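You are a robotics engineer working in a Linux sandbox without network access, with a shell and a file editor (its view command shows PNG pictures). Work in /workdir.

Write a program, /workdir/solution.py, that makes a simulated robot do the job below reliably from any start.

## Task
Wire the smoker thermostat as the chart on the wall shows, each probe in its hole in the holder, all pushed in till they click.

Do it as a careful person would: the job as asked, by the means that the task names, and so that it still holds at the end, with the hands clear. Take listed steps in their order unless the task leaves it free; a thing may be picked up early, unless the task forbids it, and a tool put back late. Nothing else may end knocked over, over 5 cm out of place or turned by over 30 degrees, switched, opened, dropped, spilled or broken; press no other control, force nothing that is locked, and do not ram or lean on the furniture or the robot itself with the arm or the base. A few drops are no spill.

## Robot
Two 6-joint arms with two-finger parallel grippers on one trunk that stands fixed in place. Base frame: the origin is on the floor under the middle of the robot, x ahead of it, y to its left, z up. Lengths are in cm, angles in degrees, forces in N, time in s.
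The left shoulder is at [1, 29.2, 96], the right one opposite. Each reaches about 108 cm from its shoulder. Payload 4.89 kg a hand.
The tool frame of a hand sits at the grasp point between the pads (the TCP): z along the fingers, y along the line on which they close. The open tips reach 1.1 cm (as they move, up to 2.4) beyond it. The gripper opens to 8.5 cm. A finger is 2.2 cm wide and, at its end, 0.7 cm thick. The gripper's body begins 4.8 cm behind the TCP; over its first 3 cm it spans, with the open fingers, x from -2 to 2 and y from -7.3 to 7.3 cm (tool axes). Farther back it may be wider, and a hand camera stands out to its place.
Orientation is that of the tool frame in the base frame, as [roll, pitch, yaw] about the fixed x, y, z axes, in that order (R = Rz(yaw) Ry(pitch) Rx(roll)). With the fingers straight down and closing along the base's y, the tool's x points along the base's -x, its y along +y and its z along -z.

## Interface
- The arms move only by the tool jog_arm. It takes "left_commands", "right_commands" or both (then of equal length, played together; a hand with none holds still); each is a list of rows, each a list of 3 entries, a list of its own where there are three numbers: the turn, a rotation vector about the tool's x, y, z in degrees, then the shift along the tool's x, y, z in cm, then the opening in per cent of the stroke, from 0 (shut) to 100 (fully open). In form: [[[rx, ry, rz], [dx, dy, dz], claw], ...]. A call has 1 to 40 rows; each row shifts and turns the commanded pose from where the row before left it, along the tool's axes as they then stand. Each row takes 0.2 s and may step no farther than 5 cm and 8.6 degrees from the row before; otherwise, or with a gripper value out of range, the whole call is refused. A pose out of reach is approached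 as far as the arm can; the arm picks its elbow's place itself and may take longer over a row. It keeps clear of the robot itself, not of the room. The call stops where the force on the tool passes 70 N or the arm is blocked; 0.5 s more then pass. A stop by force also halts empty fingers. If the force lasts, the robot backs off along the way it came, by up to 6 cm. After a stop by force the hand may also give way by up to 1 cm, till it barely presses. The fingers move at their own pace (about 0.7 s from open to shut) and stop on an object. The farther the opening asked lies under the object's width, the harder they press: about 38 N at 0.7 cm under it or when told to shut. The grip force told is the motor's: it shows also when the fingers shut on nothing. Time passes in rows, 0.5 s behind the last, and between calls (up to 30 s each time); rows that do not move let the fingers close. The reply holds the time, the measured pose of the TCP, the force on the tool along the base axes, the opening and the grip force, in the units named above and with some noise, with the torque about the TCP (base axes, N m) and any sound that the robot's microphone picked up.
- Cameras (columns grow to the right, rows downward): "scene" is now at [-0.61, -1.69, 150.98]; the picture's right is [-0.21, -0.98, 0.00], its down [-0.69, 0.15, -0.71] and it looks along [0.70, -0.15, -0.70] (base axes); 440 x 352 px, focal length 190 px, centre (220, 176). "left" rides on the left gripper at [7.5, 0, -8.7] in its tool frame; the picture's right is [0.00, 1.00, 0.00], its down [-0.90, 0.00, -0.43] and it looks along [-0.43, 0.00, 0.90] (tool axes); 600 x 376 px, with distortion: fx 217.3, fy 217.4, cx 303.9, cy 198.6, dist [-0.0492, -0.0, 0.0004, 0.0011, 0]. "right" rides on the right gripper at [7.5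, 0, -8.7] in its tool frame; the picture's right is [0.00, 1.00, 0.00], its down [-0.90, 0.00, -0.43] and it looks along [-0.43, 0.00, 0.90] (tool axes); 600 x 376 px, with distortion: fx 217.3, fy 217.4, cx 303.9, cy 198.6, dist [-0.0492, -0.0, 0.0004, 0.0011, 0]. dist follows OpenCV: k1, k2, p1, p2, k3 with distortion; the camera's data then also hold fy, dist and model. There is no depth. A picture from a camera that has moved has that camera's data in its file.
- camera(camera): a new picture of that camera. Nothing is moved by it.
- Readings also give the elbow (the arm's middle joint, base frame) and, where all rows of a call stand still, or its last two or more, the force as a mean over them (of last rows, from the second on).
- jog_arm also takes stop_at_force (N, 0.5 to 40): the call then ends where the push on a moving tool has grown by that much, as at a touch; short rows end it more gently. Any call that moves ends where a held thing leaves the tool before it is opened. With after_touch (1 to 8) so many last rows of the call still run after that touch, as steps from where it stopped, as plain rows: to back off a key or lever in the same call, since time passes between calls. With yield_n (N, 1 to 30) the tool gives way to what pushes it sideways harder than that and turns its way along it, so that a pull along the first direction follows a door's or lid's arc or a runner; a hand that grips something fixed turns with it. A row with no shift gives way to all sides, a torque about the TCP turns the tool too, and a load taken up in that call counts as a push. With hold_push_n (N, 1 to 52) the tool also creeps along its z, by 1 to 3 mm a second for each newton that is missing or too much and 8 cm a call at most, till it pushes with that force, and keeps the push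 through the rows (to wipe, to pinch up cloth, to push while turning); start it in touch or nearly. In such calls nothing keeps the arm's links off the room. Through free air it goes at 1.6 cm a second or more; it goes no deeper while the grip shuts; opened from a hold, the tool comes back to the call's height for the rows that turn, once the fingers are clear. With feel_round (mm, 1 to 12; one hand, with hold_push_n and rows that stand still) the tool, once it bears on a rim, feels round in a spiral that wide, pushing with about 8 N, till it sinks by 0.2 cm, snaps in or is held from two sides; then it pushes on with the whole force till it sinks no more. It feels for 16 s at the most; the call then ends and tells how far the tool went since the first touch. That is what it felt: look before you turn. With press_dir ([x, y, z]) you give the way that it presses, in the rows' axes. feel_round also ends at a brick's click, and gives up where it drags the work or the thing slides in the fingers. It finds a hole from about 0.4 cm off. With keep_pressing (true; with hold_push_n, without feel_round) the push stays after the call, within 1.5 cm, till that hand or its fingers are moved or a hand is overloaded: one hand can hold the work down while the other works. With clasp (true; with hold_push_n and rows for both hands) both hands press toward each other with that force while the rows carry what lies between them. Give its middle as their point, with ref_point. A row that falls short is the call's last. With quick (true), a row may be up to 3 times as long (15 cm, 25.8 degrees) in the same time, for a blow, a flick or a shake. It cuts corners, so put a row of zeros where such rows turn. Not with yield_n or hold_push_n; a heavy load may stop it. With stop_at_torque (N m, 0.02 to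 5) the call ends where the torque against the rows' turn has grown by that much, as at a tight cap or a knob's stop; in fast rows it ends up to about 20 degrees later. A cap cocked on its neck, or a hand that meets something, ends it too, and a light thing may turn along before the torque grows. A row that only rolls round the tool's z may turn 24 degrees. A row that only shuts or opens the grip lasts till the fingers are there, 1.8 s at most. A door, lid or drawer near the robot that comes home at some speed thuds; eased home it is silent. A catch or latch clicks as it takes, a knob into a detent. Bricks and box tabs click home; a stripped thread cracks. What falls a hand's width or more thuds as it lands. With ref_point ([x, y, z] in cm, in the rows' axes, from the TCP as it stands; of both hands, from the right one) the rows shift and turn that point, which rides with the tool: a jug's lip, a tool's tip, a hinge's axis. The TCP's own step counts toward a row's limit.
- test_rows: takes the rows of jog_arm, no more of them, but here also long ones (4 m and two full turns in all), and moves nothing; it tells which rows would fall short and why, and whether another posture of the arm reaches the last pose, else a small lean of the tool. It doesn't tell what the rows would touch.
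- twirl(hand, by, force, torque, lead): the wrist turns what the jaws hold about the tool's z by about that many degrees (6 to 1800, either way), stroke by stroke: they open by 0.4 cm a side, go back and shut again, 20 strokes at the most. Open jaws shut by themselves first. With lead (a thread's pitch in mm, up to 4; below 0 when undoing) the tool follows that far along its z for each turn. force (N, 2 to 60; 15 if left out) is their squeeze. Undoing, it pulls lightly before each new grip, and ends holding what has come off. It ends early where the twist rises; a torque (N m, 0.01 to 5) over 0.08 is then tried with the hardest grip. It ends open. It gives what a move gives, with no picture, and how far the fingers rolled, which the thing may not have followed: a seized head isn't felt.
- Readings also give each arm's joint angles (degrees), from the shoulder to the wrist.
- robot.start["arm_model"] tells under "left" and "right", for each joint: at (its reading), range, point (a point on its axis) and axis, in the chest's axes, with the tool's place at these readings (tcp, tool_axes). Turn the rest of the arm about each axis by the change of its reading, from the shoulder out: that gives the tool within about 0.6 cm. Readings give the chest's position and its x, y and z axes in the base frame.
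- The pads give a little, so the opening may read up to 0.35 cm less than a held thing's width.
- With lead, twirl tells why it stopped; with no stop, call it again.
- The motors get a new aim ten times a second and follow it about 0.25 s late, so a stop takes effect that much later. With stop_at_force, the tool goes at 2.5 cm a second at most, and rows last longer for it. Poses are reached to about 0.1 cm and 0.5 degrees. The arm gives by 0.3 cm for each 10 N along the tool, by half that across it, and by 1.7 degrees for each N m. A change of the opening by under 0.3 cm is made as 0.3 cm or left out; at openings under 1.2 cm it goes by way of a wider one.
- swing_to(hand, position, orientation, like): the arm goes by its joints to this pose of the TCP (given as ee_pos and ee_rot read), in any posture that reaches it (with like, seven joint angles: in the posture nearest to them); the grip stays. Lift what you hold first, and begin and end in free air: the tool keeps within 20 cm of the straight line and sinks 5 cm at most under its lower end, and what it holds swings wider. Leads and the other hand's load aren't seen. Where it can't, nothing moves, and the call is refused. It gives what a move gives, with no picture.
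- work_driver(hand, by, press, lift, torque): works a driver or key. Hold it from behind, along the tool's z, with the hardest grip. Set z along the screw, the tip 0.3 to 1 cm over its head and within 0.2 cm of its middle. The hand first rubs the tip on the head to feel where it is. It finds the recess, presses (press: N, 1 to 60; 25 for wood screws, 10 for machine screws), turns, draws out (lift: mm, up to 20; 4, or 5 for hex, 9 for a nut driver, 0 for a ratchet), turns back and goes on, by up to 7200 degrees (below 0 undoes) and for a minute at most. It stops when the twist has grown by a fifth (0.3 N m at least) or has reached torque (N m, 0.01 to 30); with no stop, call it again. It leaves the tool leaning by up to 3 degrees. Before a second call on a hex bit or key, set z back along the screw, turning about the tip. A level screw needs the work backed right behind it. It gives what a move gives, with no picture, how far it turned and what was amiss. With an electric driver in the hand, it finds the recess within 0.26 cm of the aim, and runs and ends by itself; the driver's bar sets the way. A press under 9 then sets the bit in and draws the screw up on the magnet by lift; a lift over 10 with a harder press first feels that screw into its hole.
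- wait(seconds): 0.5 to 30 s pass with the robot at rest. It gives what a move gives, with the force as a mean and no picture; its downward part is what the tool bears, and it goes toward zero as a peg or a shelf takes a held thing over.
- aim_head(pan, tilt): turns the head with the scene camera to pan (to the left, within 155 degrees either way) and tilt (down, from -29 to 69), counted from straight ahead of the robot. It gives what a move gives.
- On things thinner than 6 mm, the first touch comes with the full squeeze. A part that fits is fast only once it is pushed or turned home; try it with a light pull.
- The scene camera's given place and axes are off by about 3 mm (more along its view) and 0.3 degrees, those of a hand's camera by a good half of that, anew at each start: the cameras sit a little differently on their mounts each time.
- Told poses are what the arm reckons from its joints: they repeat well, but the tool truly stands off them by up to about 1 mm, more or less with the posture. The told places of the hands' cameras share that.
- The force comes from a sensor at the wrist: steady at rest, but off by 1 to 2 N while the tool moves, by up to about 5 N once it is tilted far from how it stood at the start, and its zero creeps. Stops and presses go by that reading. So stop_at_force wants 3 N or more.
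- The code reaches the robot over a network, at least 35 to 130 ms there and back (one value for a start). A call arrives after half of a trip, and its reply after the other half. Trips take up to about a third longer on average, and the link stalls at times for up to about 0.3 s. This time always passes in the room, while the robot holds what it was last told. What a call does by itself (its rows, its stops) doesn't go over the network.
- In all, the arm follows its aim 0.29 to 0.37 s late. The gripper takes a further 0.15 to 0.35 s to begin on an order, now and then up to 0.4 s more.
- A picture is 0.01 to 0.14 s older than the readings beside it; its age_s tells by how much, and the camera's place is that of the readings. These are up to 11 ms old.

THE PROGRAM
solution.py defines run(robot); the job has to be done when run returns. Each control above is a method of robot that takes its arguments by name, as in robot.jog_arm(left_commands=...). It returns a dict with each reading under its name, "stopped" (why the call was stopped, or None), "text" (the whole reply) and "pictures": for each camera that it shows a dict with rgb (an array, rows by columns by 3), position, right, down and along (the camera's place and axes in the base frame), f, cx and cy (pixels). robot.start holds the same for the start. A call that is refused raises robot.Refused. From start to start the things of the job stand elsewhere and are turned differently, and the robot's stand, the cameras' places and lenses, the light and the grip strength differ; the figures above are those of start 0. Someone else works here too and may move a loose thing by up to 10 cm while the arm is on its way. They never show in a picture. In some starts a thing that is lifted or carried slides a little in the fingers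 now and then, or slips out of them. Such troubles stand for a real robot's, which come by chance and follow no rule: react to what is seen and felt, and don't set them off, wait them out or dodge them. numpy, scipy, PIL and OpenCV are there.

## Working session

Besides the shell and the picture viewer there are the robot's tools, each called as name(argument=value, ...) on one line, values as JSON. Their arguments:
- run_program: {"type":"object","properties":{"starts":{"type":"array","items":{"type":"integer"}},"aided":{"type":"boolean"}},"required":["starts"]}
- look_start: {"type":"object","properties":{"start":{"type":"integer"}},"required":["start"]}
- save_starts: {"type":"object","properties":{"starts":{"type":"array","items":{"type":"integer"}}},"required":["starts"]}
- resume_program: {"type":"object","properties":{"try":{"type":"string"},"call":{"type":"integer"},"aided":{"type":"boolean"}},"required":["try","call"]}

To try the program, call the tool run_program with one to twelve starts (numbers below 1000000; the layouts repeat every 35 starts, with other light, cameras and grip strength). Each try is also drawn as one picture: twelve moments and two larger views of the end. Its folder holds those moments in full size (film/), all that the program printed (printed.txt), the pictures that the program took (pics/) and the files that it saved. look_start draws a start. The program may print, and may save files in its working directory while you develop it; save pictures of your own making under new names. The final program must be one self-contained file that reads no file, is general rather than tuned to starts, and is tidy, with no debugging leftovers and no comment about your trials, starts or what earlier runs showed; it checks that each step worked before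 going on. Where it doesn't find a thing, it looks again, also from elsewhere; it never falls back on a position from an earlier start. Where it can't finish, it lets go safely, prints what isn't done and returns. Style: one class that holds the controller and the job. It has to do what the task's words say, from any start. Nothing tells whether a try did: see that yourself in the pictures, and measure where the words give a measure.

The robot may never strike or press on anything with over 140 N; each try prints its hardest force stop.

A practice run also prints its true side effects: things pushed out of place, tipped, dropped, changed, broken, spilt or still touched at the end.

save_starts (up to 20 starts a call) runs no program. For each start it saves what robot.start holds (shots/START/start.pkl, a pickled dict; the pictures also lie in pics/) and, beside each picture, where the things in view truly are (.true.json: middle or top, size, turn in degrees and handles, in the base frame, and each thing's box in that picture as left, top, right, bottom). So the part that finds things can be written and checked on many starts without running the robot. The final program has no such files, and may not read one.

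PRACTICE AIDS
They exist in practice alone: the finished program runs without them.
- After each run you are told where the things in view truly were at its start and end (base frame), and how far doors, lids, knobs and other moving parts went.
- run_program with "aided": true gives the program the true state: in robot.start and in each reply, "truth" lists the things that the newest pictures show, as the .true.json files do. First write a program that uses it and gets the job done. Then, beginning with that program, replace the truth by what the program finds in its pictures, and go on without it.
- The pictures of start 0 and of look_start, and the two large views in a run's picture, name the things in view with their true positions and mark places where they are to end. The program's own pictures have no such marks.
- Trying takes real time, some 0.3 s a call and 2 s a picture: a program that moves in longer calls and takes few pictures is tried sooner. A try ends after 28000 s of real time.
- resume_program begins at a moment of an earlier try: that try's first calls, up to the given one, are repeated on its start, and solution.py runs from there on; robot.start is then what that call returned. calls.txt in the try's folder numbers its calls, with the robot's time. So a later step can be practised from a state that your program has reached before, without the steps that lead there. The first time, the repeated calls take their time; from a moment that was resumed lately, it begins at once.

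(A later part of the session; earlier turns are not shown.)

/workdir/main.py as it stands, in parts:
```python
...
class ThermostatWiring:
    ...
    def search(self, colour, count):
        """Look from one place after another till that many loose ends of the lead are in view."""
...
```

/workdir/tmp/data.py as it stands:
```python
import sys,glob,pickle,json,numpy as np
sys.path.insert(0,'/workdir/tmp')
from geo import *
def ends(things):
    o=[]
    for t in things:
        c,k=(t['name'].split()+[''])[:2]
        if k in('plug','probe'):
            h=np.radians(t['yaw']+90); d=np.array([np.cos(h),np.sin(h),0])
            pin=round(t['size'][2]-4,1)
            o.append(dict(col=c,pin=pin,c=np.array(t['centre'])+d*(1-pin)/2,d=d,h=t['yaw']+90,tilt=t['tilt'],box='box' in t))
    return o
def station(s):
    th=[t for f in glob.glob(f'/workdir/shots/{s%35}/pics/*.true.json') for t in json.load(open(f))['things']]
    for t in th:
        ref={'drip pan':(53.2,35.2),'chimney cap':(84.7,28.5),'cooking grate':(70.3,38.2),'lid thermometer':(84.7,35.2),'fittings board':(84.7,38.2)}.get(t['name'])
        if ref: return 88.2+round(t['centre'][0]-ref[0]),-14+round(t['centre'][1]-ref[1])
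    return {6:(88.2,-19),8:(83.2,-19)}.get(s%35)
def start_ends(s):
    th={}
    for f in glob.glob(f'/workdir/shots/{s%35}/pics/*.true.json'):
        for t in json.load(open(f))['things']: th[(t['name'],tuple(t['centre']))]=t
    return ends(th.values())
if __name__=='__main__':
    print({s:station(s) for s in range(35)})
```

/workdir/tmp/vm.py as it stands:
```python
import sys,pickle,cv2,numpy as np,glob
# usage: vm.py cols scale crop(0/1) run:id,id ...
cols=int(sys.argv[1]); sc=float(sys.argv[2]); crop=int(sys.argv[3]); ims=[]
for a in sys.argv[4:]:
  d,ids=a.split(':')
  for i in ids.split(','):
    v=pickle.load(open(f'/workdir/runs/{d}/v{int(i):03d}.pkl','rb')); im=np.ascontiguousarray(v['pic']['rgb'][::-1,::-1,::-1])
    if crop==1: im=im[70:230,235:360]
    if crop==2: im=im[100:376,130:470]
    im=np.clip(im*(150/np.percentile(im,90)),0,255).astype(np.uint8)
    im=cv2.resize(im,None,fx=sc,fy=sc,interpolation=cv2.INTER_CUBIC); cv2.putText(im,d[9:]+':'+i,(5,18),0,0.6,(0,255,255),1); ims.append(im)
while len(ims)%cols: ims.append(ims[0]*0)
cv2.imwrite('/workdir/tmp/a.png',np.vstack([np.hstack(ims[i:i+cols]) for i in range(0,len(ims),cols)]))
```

```bash
cd /workdir && sed -n 680,1100p main.py
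```

```text
            for other, other_socket in pairs:
                if other is not end:
                    tip = other.place + (self.HANDLE + self.SOCKETS[other_socket][1]) * self.direction(other.heading)
                    gap = np.min(np.sign(y - other.place[1]) * (goal - np.array([other.place[1], tip[1]])))
            choices.append((end, socket, abs(goal - y) / 10 + 1.5 * np.clip(6 - gap, 0, 15)))
        return choices

    # ------------------------------------------------------------------ handling

    def holding(self, hand):
        return 1.2 < self.state[hand + "_opening"] < 1.55

    def approach(self, view, grip, daring):
        """Choose the grip anew from straight above, then hover over it and check it; gives that grip or None."""
        hand, end, socket = grip.hand, grip.end, grip.socket
        above = self.classify(self.look_down(hand, end.place))
        ends = self.find_ends([above], end.colour, end.place, 3.0)
        if ends:
            view, end = above, ends[0]
        grip = self.plan(view, [(end, socket, 0.0)], daring, [hand])
        if grip is None:
            return None
        self.set_opening(hand, grip.opening)
        if not self.travel(hand, grip.position + [0, 0, self.HOVER], grip.rotation):
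            return None
        checked = self.check_grip(view, self.classify(self.look(hand)), grip, daring)
        # An end that is half hidden may never pass the check, so after some failures the fingers try it anyway.
        grip = checked or (grip if daring else None)
        if grip:
            ahead = np.arange(2.2, self.SOCKETS[socket][1] + 2.0, 0.3)
            grip.covered = any(self.share(view, view.clutter, end.place, end.heading, along, [-0.9, -0.7, 0.7, 0.9]) > 0.3
                               for along in ahead)
        return grip

    def check_grip(self, view, close, grip, daring):
        """The grip as a close view bears it out or corrects it, or None."""
        end = grip.end
        if grip.behind:
            around = np.linspace(-0.5, 0.5, 5)
            return grip if self.share(close, close.paint[end.colour], grip.place, 0, around, around) > 0.1 else None
        ends = self.find_ends([close], end.colour, end.place, 4.0)
        if not ends:
            return None
        seen = min(ends, key=lambda seen: np.linalg.norm(seen.place - end.place))
        if np.linalg.norm(seen.place - end.place) < 0.9 and abs(self.wrap(seen.heading - end.heading)) < 12:
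            change = (seen.place - end.place) / 2
            grip.place, grip.position = grip.place + change, grip.position + change
            return grip
        # The views disagree: the end is off the bench top, or it has moved.
        raised = self.refine(end, [view, close])
        if raised.match < 0.5 or raised.place[2] < 1.0:
            return None
        return self.plan(view, [(raised, grip.socket, 0.0)], daring, [grip.hand])

    def pick(self, grip):
        """Close the fingers on the planned place; tells whether they hold something of the lead."""
        hand, landing = grip.hand, grip.position + grip.entry
        self.set_opening(hand, grip.opening)
        if not self.move(hand, landing + [0, 0, self.HOVER - 1.5], grip.rotation, guard=self.TOUCH):
            return False
        self.move(hand, landing + [0, 0, 1.6], guard=self.TOUCH)
        if grip.entry.any():
            self.move(hand, landing + [0, 0, 0.2], guard=self.TOUCH, step=0.25)
            self.move(hand, grip.position + [0, 0, max(0.2, self.pose(hand)[0][2] - landing[2])], guard=self.TOUCH, step=0.4)
        self.move(hand, grip.position, guard=self.TOUCH, step=0.25)
        if np.linalg.norm(self.pose(hand)[0] - grip.position) > 0.6:
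            return False
        self.set_opening(hand, 0.0)
        width = self.state[hand + "_opening"]
        if not (0.1 < width < 0.8 if grip.behind else 0.5 < width < grip.opening - 0.3):
            self.set_opening(hand, grip.opening)
            return False
        # The pads centre the plug and line it up; the rest follows from where it lay.
        position, rotation = self.pose(hand)
        grip.held = (grip.place - position) @ rotation * [1, 0, 1]
        axis = self.direction(grip.heading) @ rotation
        grip.tilt = np.degrees(np.arctan2(axis[2], -axis[0]))
        grip.direct &= self.holding(hand)
        return True

    def carry(self, grip, place, heading, guard=None, step=3.0):
        """Bring the held point of the lead to a place, with the hand at that heading."""
        rotation = self.attitude(heading, grip.tilt)
        return self.move(grip.hand, place - rotation @ grip.held, rotation, guard or self.GUARD, step)

    def held_place(self, grip):
        position, rotation = self.pose(grip.hand)
        return position + rotation @ grip.held

    def lift_clear(self, grip):
        """Slip the end out from under any cable that crosses it, lift it, and draw back to where it can turn."""
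        hand, pin = grip.hand, self.SOCKETS[grip.socket][1]
        ahead = self.direction(grip.heading + grip.flip)
        slip = -max(pin + 3.0, -grip.entry @ ahead) * ahead if grip.covered or grip.entry @ ahead < 0 else grip.entry
        grip.covered, grip.entry = False, np.zeros(3)
        position, rotation = self.aim[hand]
        while np.linalg.norm(slip) > 1 and self.hand_clearance(position + slip, rotation, 1.5) < 0.5:
            slip = 0.7 * slip
        if np.linalg.norm(slip) > 1:
            if not (self.shift(hand, [0, 0, 0.25], guard=self.GUARD) and self.shift(hand, slip, guard=self.GUARD)):
                return False
        if not self.shift(hand, [0, 0, self.CARRY - self.held_place(grip)[2]], guard=self.GUARD):
            return False
        back = -(pin + 2.8) - self.held_place(grip)[0]
        return back > -0.5 or self.shift(hand, [back, 0, 0], guard=self.GUARD)

    def lower(self, grip, height):
        """Lower what is held till it is at that height or bears on something, and let it go."""
        hand = grip.hand
        drop = self.held_place(grip)[2] - height
        if drop < 2.5 or self.shift(hand, [0, 0, 1.5 - drop], guard=self.TOUCH):
            self.shift(hand, [0, 0, height - self.held_place(grip)[2]], guard=self.TOUCH, step=0.3)
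        self.set_opening(hand, 3.0)

    def drag_back(self, grip):
        """Pull the held cable away from the devices, so that its end trails and points at them."""
        if self.shift(grip.hand, [0, 0, 4.0], guard=self.GUARD):
            place = self.held_place(grip)
            goal = np.array([max(min(place[0] - 5, -5 - self.SOCKETS[grip.socket][1] - grip.behind), -25), np.clip(place[1], -32, 32), place[2]])
            self.carry(grip, goal, grip.heading)
        self.lower(grip, 0.5)

    def put_down(self, view, grip, wish, scatter):
        """Lay the held end on a free patch of bench near the wished (x, y, heading), where it is easy to take."""
        hand, pin = grip.hand, self.SOCKETS[grip.socket][1]
        heading = np.copysign(max(100.0, abs(grip.heading)), grip.heading) if grip.flip else wish[2]
        rotations = self.attitude(heading, grip.tilt), self.attitude(heading, self.TILTS[1])
        tether = [self.socket_place(name) for name in self.seated & set(self.CHART[grip.end.colour])]
        along, across, spots = np.arange(-3, pin + 2, 0.3), np.arange(-3, 3, 0.3), []
        for dx, dy in product(np.arange(-12, 7, 2.0), np.arange(-30, 31, 1.5)):
            x, y, _ = spot = np.array([wish[0] + dx, wish[1] + dy, self.HANDLE_RADIUS])
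            tip = spot + (self.HANDLE + pin) * self.direction(heading + grip.flip)
            if (-22 < x < -4 and -36 < y < 33 and self.distance(tip[None], self.DEVICES) > 2.5
                    and all(np.linalg.norm(spot - socket) < 25 for socket in tether)):
                crowd = self.share(view, view.clutter, spot, heading + grip.flip, along, across)
                spots.append((scatter * (60 * crowd + self.random.random()) + np.hypot(dx, dy) / 5, spot))
        for _, spot in sorted(spots, key=lambda spot: spot[0]):
            poses = [(spot - rotation @ grip.held, rotation) for rotation in rotations]
            if all(self.hand_clearance(*pose, 3.0) > 1 and self.arm_cost(hand, *pose) < 3 for pose in poses):
                if not (self.lift_clear(grip) and self.carry(grip, np.array([*spot[:2], self.CARRY]), heading)):
                    self.give_way(hand)
                break
        self.lower(grip, self.HANDLE_RADIUS + 0.05)

    def let_go(self, view, grip, wish, scatter):
        """Leave whatever the fingers hold where it will be easier to take."""
        if grip.behind:
            self.drag_back(grip)
        elif self.state[grip.hand + "_opening"] > 0.1:
            self.put_down(view, grip, wish, scatter)
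        self.set_opening(grip.hand, 3.0)

    def socket_aim(self, socket):
        """A socket's place, corrected sideways by where the last plugs went in."""
        return self.socket_place(socket) + [0, np.mean(self.socket_shifts[-3:] or 0.0), 0]

    def seat_pose(self, socket, tilt):
        """The hand's pose on the handle of a plug that is home."""
        rotation = self.attitude(0, tilt)
        return self.socket_aim(socket) - [self.HANDLE + self.GRIP_BACK, 0, 0] - 2.1 * rotation[:, 2], rotation

    def insert(self, grip):
        """Carry the held end to its socket, feel for the hole and push the end home; tells whether it clicked."""
        hand, (y, pin) = grip.hand, self.SOCKETS[grip.socket]
        # Where the held point is when the pin's tip is at the socket's mouth.
        mouth = self.socket_aim(grip.socket) - [self.GRIP_BACK + self.HANDLE + pin, 0, 0]
        arrived = self.lift_clear(grip) and self.carry(grip, np.array([mouth[0] - 2.3, mouth[1], self.CARRY]), 0)
        grip.heading = self.heading_of(self.aim[hand][1])
        front = 1.0
        for offset in self.SEARCH:
            line = mouth + [0, *offset]
            if not (arrived and self.holding(hand) and self.carry(grip, line - [0.9, 0, 0], 0)):
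                return False
            self.sight(grip, *offset)
            self.clicked = False
            self.carry(grip, line + [1.7, 0, 0], 0, self.POKE, 0.15)
            depth = self.held_place(grip)[0] - mouth[0]
            if depth > front + 0.15:
                if self.push_home(hand, front + pin - depth) or self.push_from_behind(hand):
                    self.socket_shifts.append(self.held_place(grip)[1] - y)
                    return True
                self.shift(hand, [mouth[0] - 2.0 - self.held_place(grip)[0], 0, 0], guard=self.PUSH)
                return False
            front = min(front, depth)
            self.shift(hand, [mouth[0] - 0.9 - self.held_place(grip)[0], 0, 0], guard=self.PUSH)
        return False

    def sight(self, grip, y, z):
        pass

    def push_force(self, hand):
        return -(np.array(self.state[hand + "_contact_force"]) @ self.axes)[0]

    def push_home(self, hand, way):
        """Push the plug on by the way that is left and firmly against its seat; tells whether it clicked."""
        seat = self.pose(hand)[0][0] + way
        if way > 2.0:
            self.shift(hand, [way - 1.4, 0, 0], guard=self.PUSH / 2, step=0.3)
        self.shift(hand, [seat + 1.2 - self.pose(hand)[0][0], 0, 0], guard=self.PUSH, step=0.15)
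        for _ in range(2):
            if not (self.clicked or self.state["stopped"]) and self.push_force(hand) < self.PUSH - 2:
                self.shift(hand, [0.3, 0, 0], step=0.15)
        if self.push_force(hand) > 6:
            self.shift(hand, [-0.03 * (self.push_force(hand) - 4), 0, 0])
        return self.clicked

    def push_from_behind(self, hand):
        """Push once more with a grip farther back, in case the fingers slid up to the device's front."""
        self.set_opening(hand, 2.5)
        self.shift(hand, [-1.0, 0, 0], guard=self.GUARD)
        self.set_opening(hand, 0.0)
        return self.holding(hand) and self.push_home(hand, 0.3)

    def press_again(self, socket):
        """Grip a plug that may have come loose and push it home; tells whether it was there."""
        position, rotation = self.seat_pose(socket, self.TILTS[0])
        hand = min(self.arms, key=lambda hand: self.arm_cost(hand, position, rotation) + 0.7 * (hand != self.working))
        self.set_opening(hand, 2.5)
        for out in np.arange(0.3, self.SOCKETS[socket][1], 1.8):
            self.travel(hand, position - [out, 0, 0] - 6 * rotation[:, 2], rotation)
            self.move(hand, position - [out, 0, 0], guard=self.TOUCH, step=0.4)
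            self.set_opening(hand, 0.0)
            found = 1.2 < self.state[hand + "_opening"] < 2.2
            if found:
                self.push_home(hand, out + 1.0)
            self.set_opening(hand, 2.5)
            if found:
                return True
        return False

    # ------------------------------------------------------------------ the job

    def take(self, view, choices, failures):
        """Pick up one of the ends, more freely after each failure; gives the grip or None."""
        daring = 2.0 * max(0, failures - 1)
        grip = self.plan(view, choices, daring, list(self.arms))
        grip = grip and self.approach(view, grip, daring)
        return grip if grip and self.pick(grip) else None

    def make_room(self, colour):
        """Lay a lead's ends beyond the right end of the row, where no wired lead will hang over them."""
        for rank, wish in enumerate(self.SIDING):
            for failures in range(3):
                view, ends = self.search(colour, 2)
                choices = sorted(self.choices(ends, self.CHART[colour]), key=lambda choice: choice[0].place[1])
                if len(choices) < 2 or choices[1][0].place[1] < self.SIDING[1][1] + 2:
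                    return
                if choices[rank][0].place[1] < wish[1] + 2:
                    break
                grip = self.take(view, [choices[rank]], failures)
                if grip:
                    self.let_go(view, grip, wish, scatter=0.05)
                    if not grip.behind:
                        break

    def wire(self, colour):
        """Put both ends of a lead into their sockets."""
        failures = 0
        while failures < 8:
            sockets = [name for name in self.CHART[colour] if name not in self.seated]
            if not sockets:
                return
            view, ends = self.search(colour, len(sockets))
            grip = self.take(view, self.choices(ends, sockets), failures)
            if grip is None:
                failures += 1 if ends else 4
            elif grip.direct and self.insert(grip):
                self.set_opening(grip.hand, 2.5)
                self.seated.add(grip.socket)
                print(f"{colour} lead: clicked into {grip.socket}")
                failures = 0
            else:
                failures += 1
                y, pin = self.SOCKETS[grip.socket]
                self.let_go(view, grip, (-10 - pin / 2, y, 0.0), scatter=1.0)

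    def inspect(self):
        """Look at the plugs from above; gives the sockets at which the right colour doesn't show."""
        handle = self.raster(np.linspace(-2.8, -1.8, 6), np.linspace(-0.35, 0.35, 5), 0.3)
        unseen = set(self.seated)
        for y in (-15.0, 2.0, 20.0):
            view = self.classify(self.look_down(self.nearer_hand(y), np.array([-8.5, y, 0.0])), with_seated=True)
            unseen -= {name for colour, names in self.CHART.items() for name in names
                       if self.sample(view, view.paint[colour], self.socket_place(name) + handle).mean() > 0.4}
        return unseen

    def withdraw(self, hand):
        """Set down anything that the hand still holds and take the hand away."""
        if not self.opening[hand]:
            self.shift(hand, [0, 0, 2.8 - self.pose(hand)[0][2]], guard=self.TOUCH, step=0.3)
            self.set_opening(hand, 3.0)
        self.park(hand)

    def run(self):
        try:
            self.locate()
            self.make_room("yellow")
            for _ in range(3):
                for colour in self.CHART:
                    self.wire(colour)
                unseen = self.inspect()
                doubtful, self.doubtful = self.doubtful | unseen, set()
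                self.seated -= unseen & {name for name in self.SOCKETS if name in doubtful and not self.press_again(name)}
                if len(self.seated) == len(self.SOCKETS) and not self.doubtful:
                    break
        except (RuntimeError, ValueError, self.robot.Refused) as trouble:
            print("stopped:", trouble)
        if self.working:
            self.withdraw(self.working)
        missing = [f"{colour} lead in {name}" for colour, names in self.CHART.items() for name in names
                   if name not in self.seated]
        print("not done: " + ", ".join(missing) if missing else "all five leads are wired")


def run(robot):
    ThermostatWiring(robot).run()
```

```bash
cd /workdir && cat tmp/dev.py && cat tmp/edl.py && cat tmp/sum.py && cat tmp/lg.sh
```

```text
# ---------------------------------------------------------------- dev layer (not part of the final program)
import pickle, traceback, time
np.set_printoptions(precision=2, suppress=True, linewidth=200)
LOG = open("log.txt", "w")
def log(*a):
    print(*a, file=LOG, flush=True)

class Spy:
    def __init__(s, robot):
        s.r = robot; s.start = robot.start; s.Refused = robot.Refused; s.n = 0; s.pic = -1; s.truth = None
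    def __getattr__(s, name):
        f = getattr(s.r, name)
        def call(**k):
            r = f(**k); s.n += 1
            for line in str(r.get("text", "")).split("\n"):
                if "leant" in line: log("   LEAN", f"#{s.n}", line)
            if s.n == 750: raise RuntimeError('dev limit')
            if name == "camera":
                s.pic += 1; s.last = r; s.truth = r.get("truth")
            return r
        return call

def true_ends(c):
    o = []
    T = c.robot.truth
    if isinstance(T, dict): T = T.get("things", [])
    for t in T or []:
        col, k = (t["name"].split() + [""])[:2]
        if k in ("plug", "probe"):
            h = np.radians(t["yaw"] + 90); d = np.array([np.cos(h), np.sin(h), 0]); pin = round(t["size"][2] - 4, 1)
            for sg in (1, -1):
                o.append(dict(col=col, pin=pin, c=(np.array(t["centre"]) + sg * d * (1 - pin) / 2 - c.origin) @ c.axes, h=t["yaw"] + 90 * sg, tilt=t["tilt"]))
    return o

def show(x):
    if isinstance(x, SimpleNamespace) and hasattr(x, "rotation"):
        return (f"grip[{getattr(x,'hand','?')} {x.end.colour}->{getattr(x,'socket','?')} at {x.place} h{x.heading:.0f} skew{ThermostatWiring.wrap(x.heading-x.flip-x.end.heading):.0f} t{x.tilt:.0f} "
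                f"en{np.linalg.norm(x.entry):.1f} cov{getattr(x,'covered','?')} flip{x.flip} behind{x.behind} op{x.opening} direct{int(x.direct)} cost{x.cost:.1f}]")
    if isinstance(x, SimpleNamespace) and hasattr(x, "match"):
        return f"end[{x.colour} {x.place} h{x.heading:.0f} p{x.pitch:.0f} m{x.match:.2f} pin{x.long_pin:.2f}]"
    if isinstance(x, SimpleNamespace): return "view"
    if isinstance(x, (list, tuple)): return "(" + ", ".join(map(show, x)) + ")"
    return str(x)

class Dev(ThermostatWiring):
    def jog(s, hand, steps, **o):
        ok = super().jog(hand, steps, **o)
        p, R = s.pose(hand); st = s.state
        log(f"   . #{s.robot.n} t{st['clock']:.0f} {hand[0]} n{len(steps)} g{o.get('stop_at_force','-')} p{p} h{np.degrees(np.arctan2(-R[0,1],R[1,1])):.0f} F{np.round(st[hand+'_contact_force'],1)} op{st[hand+'_opening']:.2f}",
            ("STOP " + (str(st["stopped"])[:60] if "force on the tool change" in str(st["stopped"]) else str(st["stopped"]))) if st["stopped"] else "", st.get("heard") or "")
        return ok
    def look(s, hand):
        v = super().look(hand)
        v.id = s.robot.pic
        pickle.dump(dict(pic=s.robot.last["pictures"][hand], hand=hand, state={k: x for k, x in s.state.items() if k not in ("pictures",)},
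                         origin=s.origin, axes=s.axes, seated=set(s.seated), truth=s.robot.truth), open(f"v{v.id:03d}.pkl", "wb"))
        log(f"  look v{v.id:03d} #{s.robot.n} {hand} {v.tool[0]}")
        return v
    def sight(s, grip, y, z):
        if z == 1.2:
            v = s.look(grip.hand); hp = s.held_place(grip)
            T = [t for t in true_ends(s) if t["col"] == grip.end.colour and abs(s.wrap(t["h"])) < 90]
            if T:
                t = min(T, key=lambda t: np.linalg.norm(t["c"] - hp))
                log("  inhand", grip.socket, "off", t["c"] - hp - [s.GRIP_BACK, 0, 0], "h", s.wrap(t["h"]), "tilt", t["tilt"])
    def find_ends(s, views, colour, *a):
        E = super().find_ends(views, colour, *a)
        T = [t for t in true_ends(s) if t["col"] == colour]
        for e in E:
            x = ""
            if T:
                t = min(T, key=lambda t: np.linalg.norm(t["c"] - e.place) + abs(s.wrap(e.heading - t["h"])) / 200)
                x = f"true pin{t['pin']} err{e.place - t['c']} dh{s.wrap(e.heading - t['h']):.0f} tilt{t['tilt']}"
            log("  found", show(e), x)
        if not E: log("  found nothing", colour, [(t["c"], t["h"]) for t in T])
        return E

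def traced(name):
    base = getattr(ThermostatWiring, name)
    def f(s, *a, **k):
        if name not in QUIET: log(f"> {name} #{s.robot.n}", *map(show, a))
        r = base(s, *a, **k)
        log(f"< {name} #{s.robot.n}", show(r))
        return r
    setattr(Dev, name, f)
QUIET = ("plan", "fit_sockets", "find_battery", "approach", "pick", "push_home")
for name in "make_room wire search plan approach pick insert push_home put_down fit_sockets find_battery locate inspect press_again drag_back push_from_behind".split():
    if hasattr(ThermostatWiring, name): traced(name)

def run(robot):
    c = Dev(Spy(robot))
    try:
        c.run()
    except Exception:
        traceback.print_exc(); log(traceback.format_exc())
    log("origin", c.origin, c.socket_shifts)
    print("calls", c.robot.n, "pics", c.robot.pic + 1, "clock", c.state["clock"])
import re
s=open('/workdir/main.py').read()
def rep(a,b,n=1):
    global s
    assert s.count(a)==n,(s.count(a),a)
    s=s.replace(a,b)
def method(name,new):
    global s
    m=re.search(r'(    @staticmethod\n)?    def '+name+r'\(.*?(?=\n    def |\n    @static|\n    # ----|\n\ndef )',s,re.S); assert m,name
    s=s[:m.start()]+new.strip('\n')+'\n'+s[m.end():]
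def save(): open('/workdir/main.py','w').write(s)
import sys,re,glob
for d in sorted(sum([glob.glob(f'/workdir/runs/{a}*') for a in sys.argv[1:]],[])):
    L=open(d+'/log.txt').read().split('\n'); out=[]; pokes=0
    for l in L:
        if l.startswith('> make_room') : out.append('| room')
        if l.startswith('> wire') : out.append('| '+l.split()[-1][:3])
        if l.startswith('< plan') and l.endswith('None'): out.append('noplan')
        if l.startswith('< approach') and l.endswith('None'): out.append('APP'+l.split()[2])
        if l.startswith('< pick') and l.endswith('False'): out.append('PICK'+l.split()[2])
        if l.startswith('> put_down'): out.append('put'+l.split()[2])
        if l.startswith('> drag_back'): out.append('drag'+l.split()[2])
        if l.startswith('< search') and l.endswith('())'): out.append('NOTFOUND'+l.split()[2])
        if l.startswith('> insert'):
            pokes=0; m=re.search(r'->(\w+ ?[ABC]?) .*\] h(-?\d+) skew(-?\d+) t(?:-?\d+) en([\d.]+) cov(\w+)',l); name=m[1].split()[-1][:3]+f'(h{m[2]}'+(f' s{m[3]}' if m[3] not in('0','-0') else '')+(f' e{m[4]}' if m[4]!='0.0' else '')+(' c' if m[5]=='True' else '')+')'
        if ' g9.0 ' in l: pokes+=1
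        if l.startswith('< insert'): out.append(name+(f'x{pokes}' if pokes!=2 else '')+('' if l.endswith('True') else 'FAIL'+l.split()[2]))
        if 'STOP' in l and (' g6.0 ' in l or ' g- ' in l): out.append('snag'+l.split()[1])
        if l.endswith('pop'): out.append('POP'+l.split()[1])
        if l.startswith('< press_again'): out.append('P' if l.endswith('True') else 'Pgone')
        if l.startswith('> inspect'): out.append('| insp')
        if 'LEAN' in l: out.append('LEAN'+l.split()[1])
        if l.startswith('< push_from_behind'): out.append('behind'+l.split()[2]+l.split()[3][0])
        if 'left the tool' in l: out.append('SLIP'+l.split()[1])
        if 'Traceback' in l: out.append('CRASH')
    s=' '.join(out); s=re.sub(r'(\| (blu|yel|red|whi|bla) )+(?=\| )','',s)
    print(d.split('/')[-1],s,'==',open(d+'/printed.txt').read().strip().split('\n')[-2:])
#!/bin/bash
# lg.sh run from to [width] [filter]
awk -v a=$2 -v b=$3 '{if(match($0,/#[0-9]+/)) n=substr($0,RSTART+1,RLENGTH-1)+0; if(n>=a&&n<=b) print}' /workdir/runs/$1/log.txt | sed 's/STOP stopped in row/ST/; s/(\(right\|left\) hand): the force on the tool.*/F/' | grep -v "${5:-zzzz}" | cut -c1-${4:-170}
```

```bash
cd /workdir && tail -60 solution.py; ls runs | tail -20; for d in runs/01[6-9]*; do echo $d; cat $d/printed.txt | cut -c1-900 | head -30; done
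```

```text
import numpy as np
from scipy.spatial.transform import Rotation
def run(robot):
    s=robot.start
    R=Rotation.from_euler("xyz",s["right_ee_rot"],degrees=True).as_matrix()
    d=R.T@[1,0,0]
    r=robot.jog_arm(right_commands=[[[0,0,0],list(map(float,0.15*d)),0]]*12,stop_at_force=4)
    print(r["right_ee_rot"],r["right_ee_pos"],r["right_contact_force"],r["clock"])
    r=robot.jog_arm(right_commands=[[[0,0,0],[0,0,0],0]]*2,hold_push_n=9,feel_round=6,press_dir=list(map(float,d)))
    print("\n".join(l for l in r["text"].split("\n") if not l.startswith(("left","chest","head","right_joint","right_elbow","right joints"))))
    print(r['the right tool went since the first touch'])
013_start7
013_start8
013_start9
014_start7
015_start0
015_start15
015_start16
015_start18
015_start2
015_start21
015_start24
015_start26
015_start27
015_start29
015_start4
015_start8
016_start18
017_start0
018_start0
019_start18
runs/016_start18
start [74.76, -36.75, 81.09] 1.4
[75.26, -36.73, 81.02] [-1.1, -0.7, 0.4] stopped in row 7 (right hand): the force on the tool changed by as much as was asked; the commanded pose now lies on the row's line, as far along as the tool got 156.4
clock: 168.5
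right_ee_pos: [81.19, -36.4, 81.24]
right_ee_rot: [-179.9, 5.5, 180.0]
right_contact_force: [-5.8, 0.2, 3.4]
right_mean force: [-8.75, -0.38, 2.05]
right_ft_torque: [0.02, -0.1, -0.02]
right_opening: 1.4
right_grasp_force: 26.0
the right tool went since the first touch: [5.91, 0.32, 0.12]
heard: snap
stopped in row 2 (right hand): it sank and bears again, or is held from two sides; the commanded pose is now the measured one
runs/017_start0
start [83.68, -17.68, 81.19] 1.36
[84.15, -17.65, 81.13] [-1.3, 0.4, -0.3] stopped in row 6 (right hand): the force on the tool changed by as much as was asked; the commanded pose now lies on the row's line, as far along as the tool got 77.0
clock: 85.7
right_ee_pos: [85.93, -17.87, 81.05]
right_ee_rot: [-179.4, 6.0, 179.6]
right_contact_force: [-2.6, -1.0, 2.3]
right_mean force: [-11.01, -0.17, 1.57]
right_ft_torque: [-0.03, -0.07, 0.0]
right_opening: 1.36
right_grasp_force: 37.6
the right tool went since the first touch: [1.75, -0.22, -0.08]
heard: snap
stopped in row 2 (right hand): it sank and bears again, or is held from two sides; the commanded pose is now the measured one
runs/018_start0
start [-179.9, 15.1, 180.0] [83.68, -17.68, 81.19] 1.36
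[-180.0, 15.1, 180.0] [84.15, -17.65, 81.13] [-1.3, 0.4, -0.3] stopped in row 6 (right hand): the force on the tool changed by as much as was asked; the commanded pose now lies on the row's line, as far along as the tool got 77.0
clock: 85.7
right_ee_pos: [85.93, -17.87, 81.05]
right_ee_rot: [-179.4, 6.0, 179.6]
right_contact_force: [-2.6, -1.0, 2.3]
right_mean force: [-11.01, -0.17, 1.57]
right_ft_torque: [-0.03, -0.07, 0.0]
right_opening: 1.36
right_grasp_force: 37.6
the right tool went since the first touch: [1.75, -0.22, -0.08]
heard: snap
stopped in row 2 (right hand): it sank and bears again, or is held from two sides; the commanded pose is now the measured one
['stopped', 'text', 'clock', 'left_ee_pos', 'left_ee_rot', 'left_contact_force', 'left_mean force', 'left_ft_torque', 'left_opening', 'left_grasp_force', 'left_joint angles', 'left_elbow', 'right_ee_pos', 'right_ee_rot', 'right_contact_force', 'right_mean force', 'right_ft_torque', 'right_opening', 'right_grasp_force', 'right_joint angles', 'right_elbow', "right joints allow a turn about the tool's z of", 'the right tool went since the first touch', 'chest position', 'chest axes', 'head pan, tilt', 'heard', 'stopped in row 2 (right hand)', 'pictures']
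runs/019_start18
[179.8, 15.0, 180.0] [75.26, -36.73, 81.02] [-1.1, -0.7, 0.4] 156.4
clock: 167.1
right_ee_pos: [78.15, -36.37, 81.12]
right_ee_rot: [-179.6, 12.5, 179.8]
right_contact_force: [-1.2, -0.4, 1.0]
right_mean force: [-6.04, -0.44, 1.24]
right_ft_torque: [0.07, -0.05, -0.05]
right_opening: 1.4
right_grasp_force: 26.0
the right tool went since the first touch: [2.88, 0.35, 0.01]
stopped in row 2 (right hand): it sank and bears again, or is held from two sides; the commanded pose is now the measured one
[2.88, 0.35, 0.01]
```

```bash
cd /workdir && tmp/lg.sh 015_start18 235 300 190
```

```text
   . #235 t471 r n7 g5.0 p[ -6.98 -10.6    2.67] h5 F[-0.6  0.2  0.8] op3.00  
   . #236 t472 r n1 g- p[ -6.98 -10.6    2.67] h5 F[-0.4  0.3  1.2] op1.40  
< pick #236 True
> insert #236 grip[right yellow->POINT at [ -6.41 -10.61   0.68] h5 skew0 t15 en0.0 covFalse flip0 behind0.0 op3.0 direct1 cost0.0]
   . #237 t476 r n3 g6.0 p[ -7.02 -10.62  11.05] h5 F[-0.2  0.1  0.5] op1.40  
   . #238 t478 r n2 g6.0 p[-6.08 -7.39 11.01] h0 F[-0.2  0.1  0.8] op1.40  
   . #239 t480 r n2 g6.0 p[-4.6  -7.39  8.15] h0 F[-0.3 -0.1  0.8] op1.40  
  look v041 #240 right [-4.6  -7.39  8.15]
  inhand POINT off [ 0.06 -0.    0.24] h 2.0 tilt 82
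   . #241 t483 r n18 g9.0 p[-3.63 -7.41  8.17] h0 F[-2.7  0.3  0.8] op1.40 ST 10 F
   . #242 t484 r n1 g30.0 p[-4.56 -7.41  8.16] h0 F[-0.3  0.6  0.4] op1.40  
   . #243 t485 r n1 g6.0 p[-4.65 -7.41  6.97] h-0 F[-0.4  0.2  1. ] op1.40  
   . #244 t488 r n18 g9.0 p[-3.59 -7.37  7.03] h-0 F[-1.9 -0.5  2.7] op1.40 ST 11 F
   . #245 t489 r n1 g30.0 p[-4.63 -7.42  7.01] h-0 F[0.  0.7 0.8] op1.40  
   . #246 t490 r n1 g6.0 p[-4.65 -7.12  6.88] h0 F[-0.3  0.2  0.6] op1.40  
   . #247 t493 r n18 g9.0 p[-3.66 -7.12  6.9 ] h0 F[-1.9  0.4  0.5] op1.40 ST 11 F
   . #248 t494 r n1 g30.0 p[-4.55 -7.12  6.9 ] h0 F[-0.2  0.   0.7] op1.40  
   . #249 t495 r n1 g6.0 p[-4.66 -7.68  6.98] h0 F[-0.2  0.   0.7] op1.40  
   . #250 t498 r n18 g9.0 p[-3.65 -7.69  6.97] h0 F[-1.7  0.4  0.7] op1.40 ST 10 F
   . #251 t499 r n1 g30.0 p[-4.59 -7.67  6.98] h0 F[0.1 0.1 0.7] op1.40  
   . #252 t500 r n1 g6.0 p[-4.61 -7.28  7.28] h0 F[-0.3 -0.3  0.6] op1.40  
   . #253 t503 r n18 g9.0 p[-3.25 -7.37  7.18] h-0 F[ 0.5 -2.2  0.9] op1.40 ST 13 F
   . #254 t505 r n15 g30.0 p[-3.05 -7.37  7.13] h-0 F[-1.3 -2.6 -0.4] op1.40 ST 9 F
< push_home #254 False
> push_from_behind #254 right
   . #255 t506 r n1 g- p[-3.03 -7.23  7.23] h0 F[-0.5  0.3  0.8] op2.48  
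   . #256 t507 r n1 g6.0 p[-4.01 -7.25  7.25] h0 F[-0.2  0.3  0.8] op2.48  
   . #257 t509 r n1 g- p[-4.01 -7.25  7.24] h0 F[-0.4  0.2  0.8] op1.32  
   . #258 t512 r n11 g30.0 p[-2.69 -7.19  7.83] h0 F[-0.7  0.1  3.2] op0.00 ST 11 (right hand): the held thing left the tool; the commanded pose is now the measured one 
< push_home #258 False
< push_from_behind #258 False
   . #259 t514 r n2 g30.0 p[-5.72 -7.22  7.69] h0 F[-0.3  0.3  0.6] op0.00  
< insert #259 False
   . #260 t516 r n1 g- p[-5.7  -7.21  7.72] h0 F[-0.5  0.2  0.8] op3.00  
> search #260 yellow 2
   . #261 t520 r n3 g6.0 p[-5.72 -7.21 15.43] h0 F[-0.4  0.3  0.5] op3.00  
   . #262 t521 r n4 g- p[-12.01 -10.86  20.93] h0 F[ 0.1  0.5 -0.3] op3.00  
  look v042 #263 right [-12.01 -10.86  20.93]
  found end[yellow [ -5.41 -30.35   0.68] h-68 p0 m0.98 pin0.13] true pin5.0 err[-0.32 -0.2  -0.02] dh-2 tilt90
   . #264 t525 r n6 g- p[ -2.97 -24.8   21.02] h0 F[-0.5  0.6  0.2] op3.00  
  look v043 #265 right [ -2.97 -24.8   21.02]
  found end[yellow [-1.38 -4.73  0.68] h6 p0 m0.99 pin0.00] true pin1.4 err[ 0.74  2.65 -4.22] dh7 tilt93
  found end[yellow [ -5.37 -30.41   0.68] h-68 p0 m0.97 pin0.14] true pin5.0 err[-0.28 -0.26 -0.02] dh-2 tilt90
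< search #265 (view, (end[yellow [-1.38 -4.73  0.68] h6 p0 m0.99 pin0.00], end[yellow [ -5.37 -30.41   0.68] h-68 p0 m0.97 pin0.14]))
< plan #265 grip[right yellow->HOLDER A at [ -5.46 -30.18   0.68] h-68 skew0 t15 en0.0 cov? flip0 behind0.0 op2.2 direct1 cost1.3]
   . #266 t529 r n13 g- p[ -5.37 -22.18  19.94] h90 F[-0.3  0.4  0.3] op3.00  
  look v044 #267 right [ -5.37 -22.18  19.94]
  found end[yellow [ -5.04 -30.62   0.68] h-68 p0 m0.99 pin0.22] true pin5.0 err[ 0.04 -0.47 -0.02] dh-2 tilt90
< plan #267 grip[right yellow->HOLDER A at [ -5.14 -30.39   0.68] h-68 skew0 t15 en0.0 cov? flip0 behind0.0 op3.0 direct1 cost1.2]
   . #268 t535 r n23 g- p[ -5.36 -29.85  15.54] h-68 F[ 0.3  1.2 -0.3] op3.00  
   . #269 t538 r n2 g5.0 p[ -5.36 -29.85   9.75] h-68 F[-0.1  0.6 -0.3] op3.00  
  look v045 #270 right [ -5.36 -29.85   9.75]
  found end[yellow [ -5.27 -30.12   0.68] h-68 p0 m0.96 pin0.26] true pin5.0 err[-0.19  0.03 -0.02] dh-2 tilt90
< approach #270 grip[right yellow->HOLDER A at [ -5.25 -30.14   0.68] h-68 skew0 t15 en0.0 covFalse flip0 behind0.0 op3.0 direct1 cost1.2]
   . #271 t540 r n1 g5.0 p[ -5.41 -29.69   8.23] h-68 F[ 0.   0.4 -0.2] op3.00  
   . #272 t542 r n2 g5.0 p[ -5.45 -29.67   4.31] h-68 F[ 0.1  0.5 -0.3] op3.00  
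   . #273 t544 r n7 g5.0 p[ -5.44 -29.67   2.73] h-68 F[-0.1  0.8 -0.2] op3.00  
   . #274 t546 r n1 g- p[ -5.44 -29.58   2.72] h-68 F[ 0.5  0.8 -0.4] op1.40  
< pick #274 True
> insert #274 grip[right yellow->HOLDER A at [ -5.25 -30.14   0.68] h-68 skew0 t15 en0.0 covFalse flip0 behind0.0 op3.0 direct1 cost1.2]
   . #275 t550 r n3 g6.0 p[ -5.44 -29.58  11.04] h-68 F[ 0.3  0.7 -1. ] op1.40  
   . #276 t552 r n1 g6.0 p[ -8.   -29.6   11.09] h-68 F[ 0.3  1.  -0.5] op1.40  
   . #277 t559 r n18 g6.0 p[ -9.69 -13.9   11.03] h0 F[-0.8 -0.2  0.7] op1.40  
   . #278 t560 r n2 g6.0 p[ -8.29 -13.91   8.24] h0 F[-0.2  0.3  0.7] op1.40  
  look v046 #279 right [ -8.29 -13.91   8.24]
  inhand HOLDER A off [-0.08  0.04 -0.  ] h 0.0 tilt 90
   . #280 t564 r n18 g9.0 p[ -7.15 -13.89   8.16] h0 F[-1.3  0.3  0.7] op1.40 ST 12 F
   . #281 t565 r n1 g30.0 p[ -8.17 -13.9    8.2 ] h0 F[-0.1  0.1  0.6] op1.40  
   . #282 t566 r n1 g6.0 p[ -8.23 -13.89   7.08] h-0 F[-0.4  0.2  0.9] op1.40  
   . #283 t570 r n18 g9.0 p[ -5.58 -13.87   7.03] h-0 F[-1.3  1.7  0.7] op1.40  
   . #284 t572 r n7 g15.0 p[ -3.7  -13.84   7.07] h-0 F[-5.   0.9  1.2] op1.40  
   . #285 t577 r n19 g30.0 p[ -1.57 -13.85   7.14] h-0 F[-27.2  -0.3   6.4] op1.40  snap
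   . #286 t578 r n1 g- p[ -1.6  -13.85   7.11] h-0 F[-5.8  0.7  2.5] op1.40  
< push_home #286 True
< insert #286 True
   . #287 t580 r n1 g- p[ -1.61 -13.85   7.11] h-0 F[-0.5  0.5  0.5] op2.48  
> search #287 yellow 1
   . #288 t584 r n3 g6.0 p[ -3.54 -13.84  15.34] h-0 F[-0.3  0.3  0.5] op2.48  
   . #289 t586 r n4 g- p[-12.03 -10.87  20.95] h0 F[-0.6  0.2  0. ] op2.48  
  look v047 #290 right [-12.03 -10.87  20.95]
  found nothing yellow [(array([-2.12, -7.38,  4.9 ]), 0.0), (array([-1.72, -7.39,  4.9 ]), -180.0), (array([ -1.43, -13.79,   5.  ]), 0.0), (array([  2.57, -13.8 ,   5.  ]), -180.0)]
   . #291 t589 r n6 g- p[ -2.89 -24.87  20.94] h0 F[-0.4  0.5  0.2] op2.48  
  look v048 #292 right [ -2.89 -24.87  20.94]
  found end[yellow [-1.39 -4.72  0.68] h6 p0 m1.00 pin0.00] true pin1.4 err[ 0.73  2.67 -4.22] dh6 tilt93
< search #292 (view, (end[yellow [-1.39 -4.72  0.68] h6 p0 m1.00 pin0.00]))
< plan #292 grip[right yellow->POINT at [-7.74 -5.89  0.19] h21 skew15 t3 en0.0 cov? flip0 behind6.5 op3.0 direct0 cost12.4]
   . #293 t593 r n13 g- p[-4.94  3.48 19.88] h90 F[-0.2  0.3  0.7] op2.48  
  look v049 #294 right [-4.94  3.48 19.88]
  found end[yellow [-1.95 -8.27  0.68] h4 p0 m0.97 pin0.00] true pin1.4 err[ 0.17 -0.88 -4.22] dh4 tilt93
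< plan #294 grip[right yellow->POINT at [-8.43 -8.71  0.19] h4 skew0 t3 en0.0 cov? flip0 behind6.5 op3.0 direct0 cost12.0]
   . #295 t595 r n1 g- p[-4.95  3.45 19.88] h90 F[-0.6  0.2  0.3] op2.96  
   . #296 t598 r n13 g- p[-8.63 -8.74 15.41] h4 F[-0.4  0.4  0.3] op2.96  
   . #297 t601 r n2 g5.0 p[-8.59 -8.71  9.53] h4 F[-0.2  0.5  0.4] op2.96  
  look v050 #298 right [-8.59 -8.71  9.53]
< approach #298 grip[right yellow->POINT at [-8.43 -8.71  0.19] h4 skew0 t3 en0.0 covFalse flip0 behind6.5 op3.0 direct0 cost12.0]
   . #299 t603 r n1 g5.0 p[-8.59 -8.72  7.98] h4 F[-0.5  0.6  0.2] op2.96  
   . #300 t606 r n2 g5.0 p[-8.52 -8.72  4.22] h4 F[-0.4  0.3  0.4] op2.96  
```

```bash
cd /workdir && cat > solution.py <<'E'
import numpy as np
from scipy.spatial.transform import Rotation
def run(robot):
    r=robot.start
    def show(r): print(r["right_ee_rot"],r["right_ee_pos"],r["right_contact_force"],r["right_opening"],r["clock"],r.get("heard"),r["stopped"],r.get('the right tool went since the first touch'))
    print(r["right_ee_rot"],r["right_ee_pos"])
    for f in (9,16,24):
        R=Rotation.from_euler("xyz",r["right_ee_rot"],degrees=True).as_matrix()
        d=R.T@[1,0,0]
        r=robot.jog_arm(right_commands=[[[0,0,0],[0,0,0],0]]*2,hold_push_n=f,feel_round=6,press_dir=list(map(float,d)),ref_point=[-0.5,0,2.1])
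        show(r)
        if r.get("heard"): break
E
```

```text
(no output)
```

resume_program(try="015_start18", call=254, aided=true)

```text
start 18: the program ran to its end; ended at 554 s after 3 calls; force stops 0; side effects: none; picture: runs/020_start18/film.png
truly, at the start (base frame, cm): black lead middle [67.2, 11.1, 74.3]; black plug middle [77.0, 11.9, 74.7], turned -101.0 degrees; black plug middle [76.1, 6.8, 74.7], turned -101.0 degrees; white lead middle [65.8, -3.6, 74.3]; white plug middle [74.9, -0.5, 74.7], turned -85.0 degrees; white plug middle [75.6, -5.5, 74.7], turned -88.0 degrees; red lead middle [60.6, -9.6, 74.4]; red plug middle [70.9, -10.3, 74.7], turned -107.0 degrees; red probe middle [69.8, -15.5, 74.7], turned -108.0 degrees; blue lead middle [61.4, -25.0, 74.4]; blue plug middle [70.7, -20.6, 74.7], turned -78.0 degrees; blue probe middle [72.1, -25.6, 74.7], turned -80.0 degrees; yellow lead middle [57.3, -33.2, 74.3]; yellow plug middle [67.2, -31.4, 74.8], turned -98.0 degrees; yellow probe middle [67.7, -36.8, 74.7], turned -92.0 degrees; drip pan middle [48.2, 35.2, 76.1], turned 0.0 degrees
truly, at the end (base frame, cm): black lead middle [67.2, 11.1, 74.3]; black plug middle [77.0, 11.9, 74.7], turned -101.0 degrees; black plug middle [76.1, 6.8, 74.7], turned -101.0 degrees; white lead middle [65.8, -3.7, 74.3]; white plug middle [74.9, -0.5, 74.7], turned -85.0 degrees; white plug middle [75.6, -5.5, 74.7], turned -88.0 degrees; red lead middle [70.4, -26.8, 75.7]; red plug middle [71.6, -12.6, 74.7], turned -15.0 degrees; red probe middle [83.5, -32.2, 79.0], turned -90.0 degrees; blue lead middle [66.6, -33.6, 74.4]; blue plug middle [70.3, -21.7, 74.7], turned -29.0 degrees; blue probe middle [78.9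, -36.3, 76.9], turned -106.0 degrees; yellow lead middle [69.4, -42.1, 74.4]; yellow plug middle [79.1, -42.2, 74.7], turned -103.0 degrees; yellow probe middle [79.6, -46.6, 74.7], turned -106.0 degrees; drip pan middle [48.2, 35.2, 76.1], turned 0.0 degrees
[180.0, 13.9, -179.7] [81.37, -21.45, 82.2]
[179.7, 14.4, -179.8] [81.38, -20.68, 82.99] [-8.9, 4.1, -2.5] 0.0 520.5 None None [0.0, 0.78, 0.8]
[179.1, 14.8, -179.4] [81.35, -20.86, 83.41] [-10.6, 14.9, 5.4] 0.0 537.4 None None [-0.02, -0.2, 0.41]
[179.4, 14.4, -179.9] [81.36, -20.19, 83.7] [-6.1, 1.1, -2.4] 0.0 554.4 None None [0.01, 0.7, 0.28]
```

```bash
cd /workdir && cat > tmp/pokes.py <<'E'
import re,glob,sys,collections
import numpy as np
D=collections.defaultdict(list)
for d in sorted(sum([glob.glob(f'/workdir/runs/{a}*') for a in sys.argv[1:]],[])):
    xs=[];name=None
    for l in open(d+'/log.txt'):
        if l.startswith('> insert'): xs=[]; name=re.search(r'->(\w+)',l)[1]; first=None
        m=re.search(r'p\[\s*(-?[\d.]+)',l)
        if ' g9.0 ' in l: xs.append(float(m[1]))
        if 'snap' in l: xe=float(m[1])
        if l.startswith('< push_home') and xs:
            kind={'HOLDER':'probe','PIT':'jack','FLAT':'jack','POINT':'jack'}.get(name,'barrel')
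            D[kind].append((round(xs[-1]-min(xs),2),l.split()[-1][0])); xs=[]
for k,v in D.items(): print(k,' '.join(f'{a}{"" if b=="T" else "!"}' for a,b in sorted(v)))
E
python3 tmp/pokes.py 013 015
```

```text
jack 0.0! 0.0! 0.15 0.33! 0.37! 0.41! 0.71 0.73! 0.83! 0.83! 0.83 0.83 0.84! 0.84! 0.85 0.85 0.85 0.85 0.86! 0.86! 0.86! 0.86! 0.86! 0.86! 0.86 0.86 0.86 0.86 0.86 0.86 0.87! 0.87! 0.87! 0.87 0.87 0.87 0.87 0.87 0.87 0.88! 0.88! 0.88! 0.88! 0.88! 0.88 0.88 0.88 0.88 0.88 0.89! 0.89! 0.89! 0.89! 0.89 0.89 0.89 0.89 0.9! 0.9! 0.9 0.9 0.9 0.91! 0.91! 0.91! 0.91 0.91 0.92!
probe 0.0! 0.0! 0.0! 0.0! 0.17! 0.2! 0.22! 1.07! 1.37! 1.38! 1.41 1.45! 1.47! 1.47 1.48 1.5 1.54 1.55! 1.55! 1.55 1.57! 1.57 1.59! 1.59 1.61 1.63! 1.64 1.68! 1.68! 1.71 1.71 1.71 1.72! 1.72 1.72 1.72 1.75! 1.75 1.75 1.75 1.76 1.77! 1.77 1.78 1.79 1.79 1.8! 1.81! 1.81! 1.81 1.81 1.81 1.82 1.85! 1.85 1.85 1.86 1.88 1.88 1.89! 1.89 1.91! 1.91! 1.92! 1.93! 1.97! 2.03 2.08! 2.09! 2.09 2.48!
barrel 0.0! 0.22! 0.3! 0.32! 0.32! 0.32 0.32 0.32 0.33! 0.33 0.33 0.33 0.34! 0.34! 0.34! 0.34! 0.34 0.34 0.35! 0.35! 0.35 0.35 0.35 0.35 0.35 0.35 0.35 0.36 0.36 0.36 0.36 0.36 0.37! 0.37! 0.37! 0.37 0.37 0.37 0.37 0.37 0.38! 0.38! 0.38! 0.38! 0.38 0.38 0.38 0.38 0.39! 0.39! 0.39! 0.39 0.39 0.39 0.4 0.4 0.4 0.4 0.41! 0.41! 0.41! 0.41! 0.41 0.42! 0.42 0.42 0.42 0.43! 0.43! 0.43 0.43 0.43 0.44! 0.44 0.44 0.45! 0.45! 0.45! 0.46! 0.46! 0.46! 0.46 0.47 0.48! 0.49! 0.56
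```

```bash
cd /workdir && python3 tmp/vm.py 2 1.3 0 015_start18:18,19 && tmp/lg.sh 015_start18 90 135 190 '^   \. ' ; cat tmp/off.py
```

```text
< push_home #112 False
> push_from_behind #112 right
< push_from_behind #115 False
< insert #116 False
> search #117 blue 2
  look v015 #120 right [-12.   -13.08  20.97]
  found end[blue [ -1.09 -24.66   0.68] h-61 p0 m0.96 pin0.15] true pin5.0 err[-0.23 -0.11 -0.02] dh-1 tilt90
  found end[blue [-12.56  -7.96   0.68] h85 p0 m0.90 pin0.01] true pin1.4 err[-0.22 -0.3  -0.02] dh0 tilt90
< search #120 (view, (end[blue [ -1.09 -24.66   0.68] h-61 p0 m0.96 pin0.15], end[blue [-12.56  -7.96   0.68] h85 p0 m0.90 pin0.01]))
< plan #120 grip[right blue->FLAT at [-12.58  -8.21   0.68] h85 skew0 t15 en0.0 cov? flip0 behind0.0 op3.0 direct1 cost0.5]
  look v016 #122 right [-4.35 -7.88 19.9 ]
  found end[blue [-12.54  -7.97   0.68] h86 p0 m0.92 pin0.01] true pin1.4 err[-0.2  -0.31 -0.02] dh1 tilt90
< plan #122 grip[right blue->FLAT at [-12.56  -8.21   0.68] h86 skew0 t15 en0.0 cov? flip0 behind0.0 op3.0 direct1 cost0.0]
  look v017 #125 right [-12.56  -8.72   9.72]
  found end[blue [-12.3   -8.12   0.68] h86 p0 m0.87 pin0.01] true pin1.4 err[ 0.04 -0.46 -0.02] dh1 tilt90
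< approach #125 grip[right blue->FLAT at [-12.44  -8.29   0.68] h86 skew0 t15 en0.0 covFalse flip0 behind0.0 op3.0 direct1 cost0.0]
< pick #129 True
> insert #129 grip[right blue->FLAT at [-12.44  -8.29   0.68] h86 skew0 t15 en0.0 covFalse flip0 behind0.0 op3.0 direct1 cost0.0]
  look v018 #133 right [-4.64 -3.8   8.28]
  inhand FLAT off [ 0.41  0.01 -0.04] h 1.0 tilt 91
# offline helpers: build views from saved replies
import sys; sys.path[:0]=['/workdir','/workdir/tmp']
from data import *
import importlib, main
from main import ThermostatWiring as TW
from scipy.spatial.transform import Rotation
np.set_printoptions(precision=2,suppress=True,linewidth=200)
class Fake:
    Refused=ValueError
    def __init__(s): s.start=pickle.load(open('/workdir/shots/0/start.pkl','rb'))
    def camera(s,camera): return {'pictures':{camera:s.pic}}
def ctl(X=0,Y=0):
    c=TW(Fake()); c.origin=np.array([X,Y,74.]); return c
def view(c,p,hand='left',opening=8.5):
    # tool pose from the camera pose
    Rc=np.array([p['right'],p['down'],p['along']]).T
    Rt=np.array([[0,1,0],[-0.9026,0,-0.4305],[-0.4305,0,0.9026]]).T
    R=Rc@Rt.T; P=p['position']-R@[7.47,0,-8.65]
    c.state=dict(c.state); c.state[hand+'_ee_pos']=P; c.state[hand+'_ee_rot']=Rotation.from_matrix(R).as_euler('xyz',degrees=True); c.state[hand+'_opening']=opening
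    c.robot.pic=p; v=c.look(hand); v.rgb=p['rgb']; return v
def pk(f):
    r=pickle.load(open(f,'rb')); return list(r['pictures'].values())[0]
def loadv(d,i):
    r=pickle.load(open(f'/workdir/runs/{d}/v{i:03d}.pkl','rb')); c=ctl(); c.origin,c.axes,c.seated=r['origin'],r['axes'],r['seated']; c.state={**c.state,**r['state']}; c.robot.pic=r['pic']
    v=c.look(r['hand']); v.rgb=r['pic']['rgb']; v.truth=r['truth']; return c,v
```

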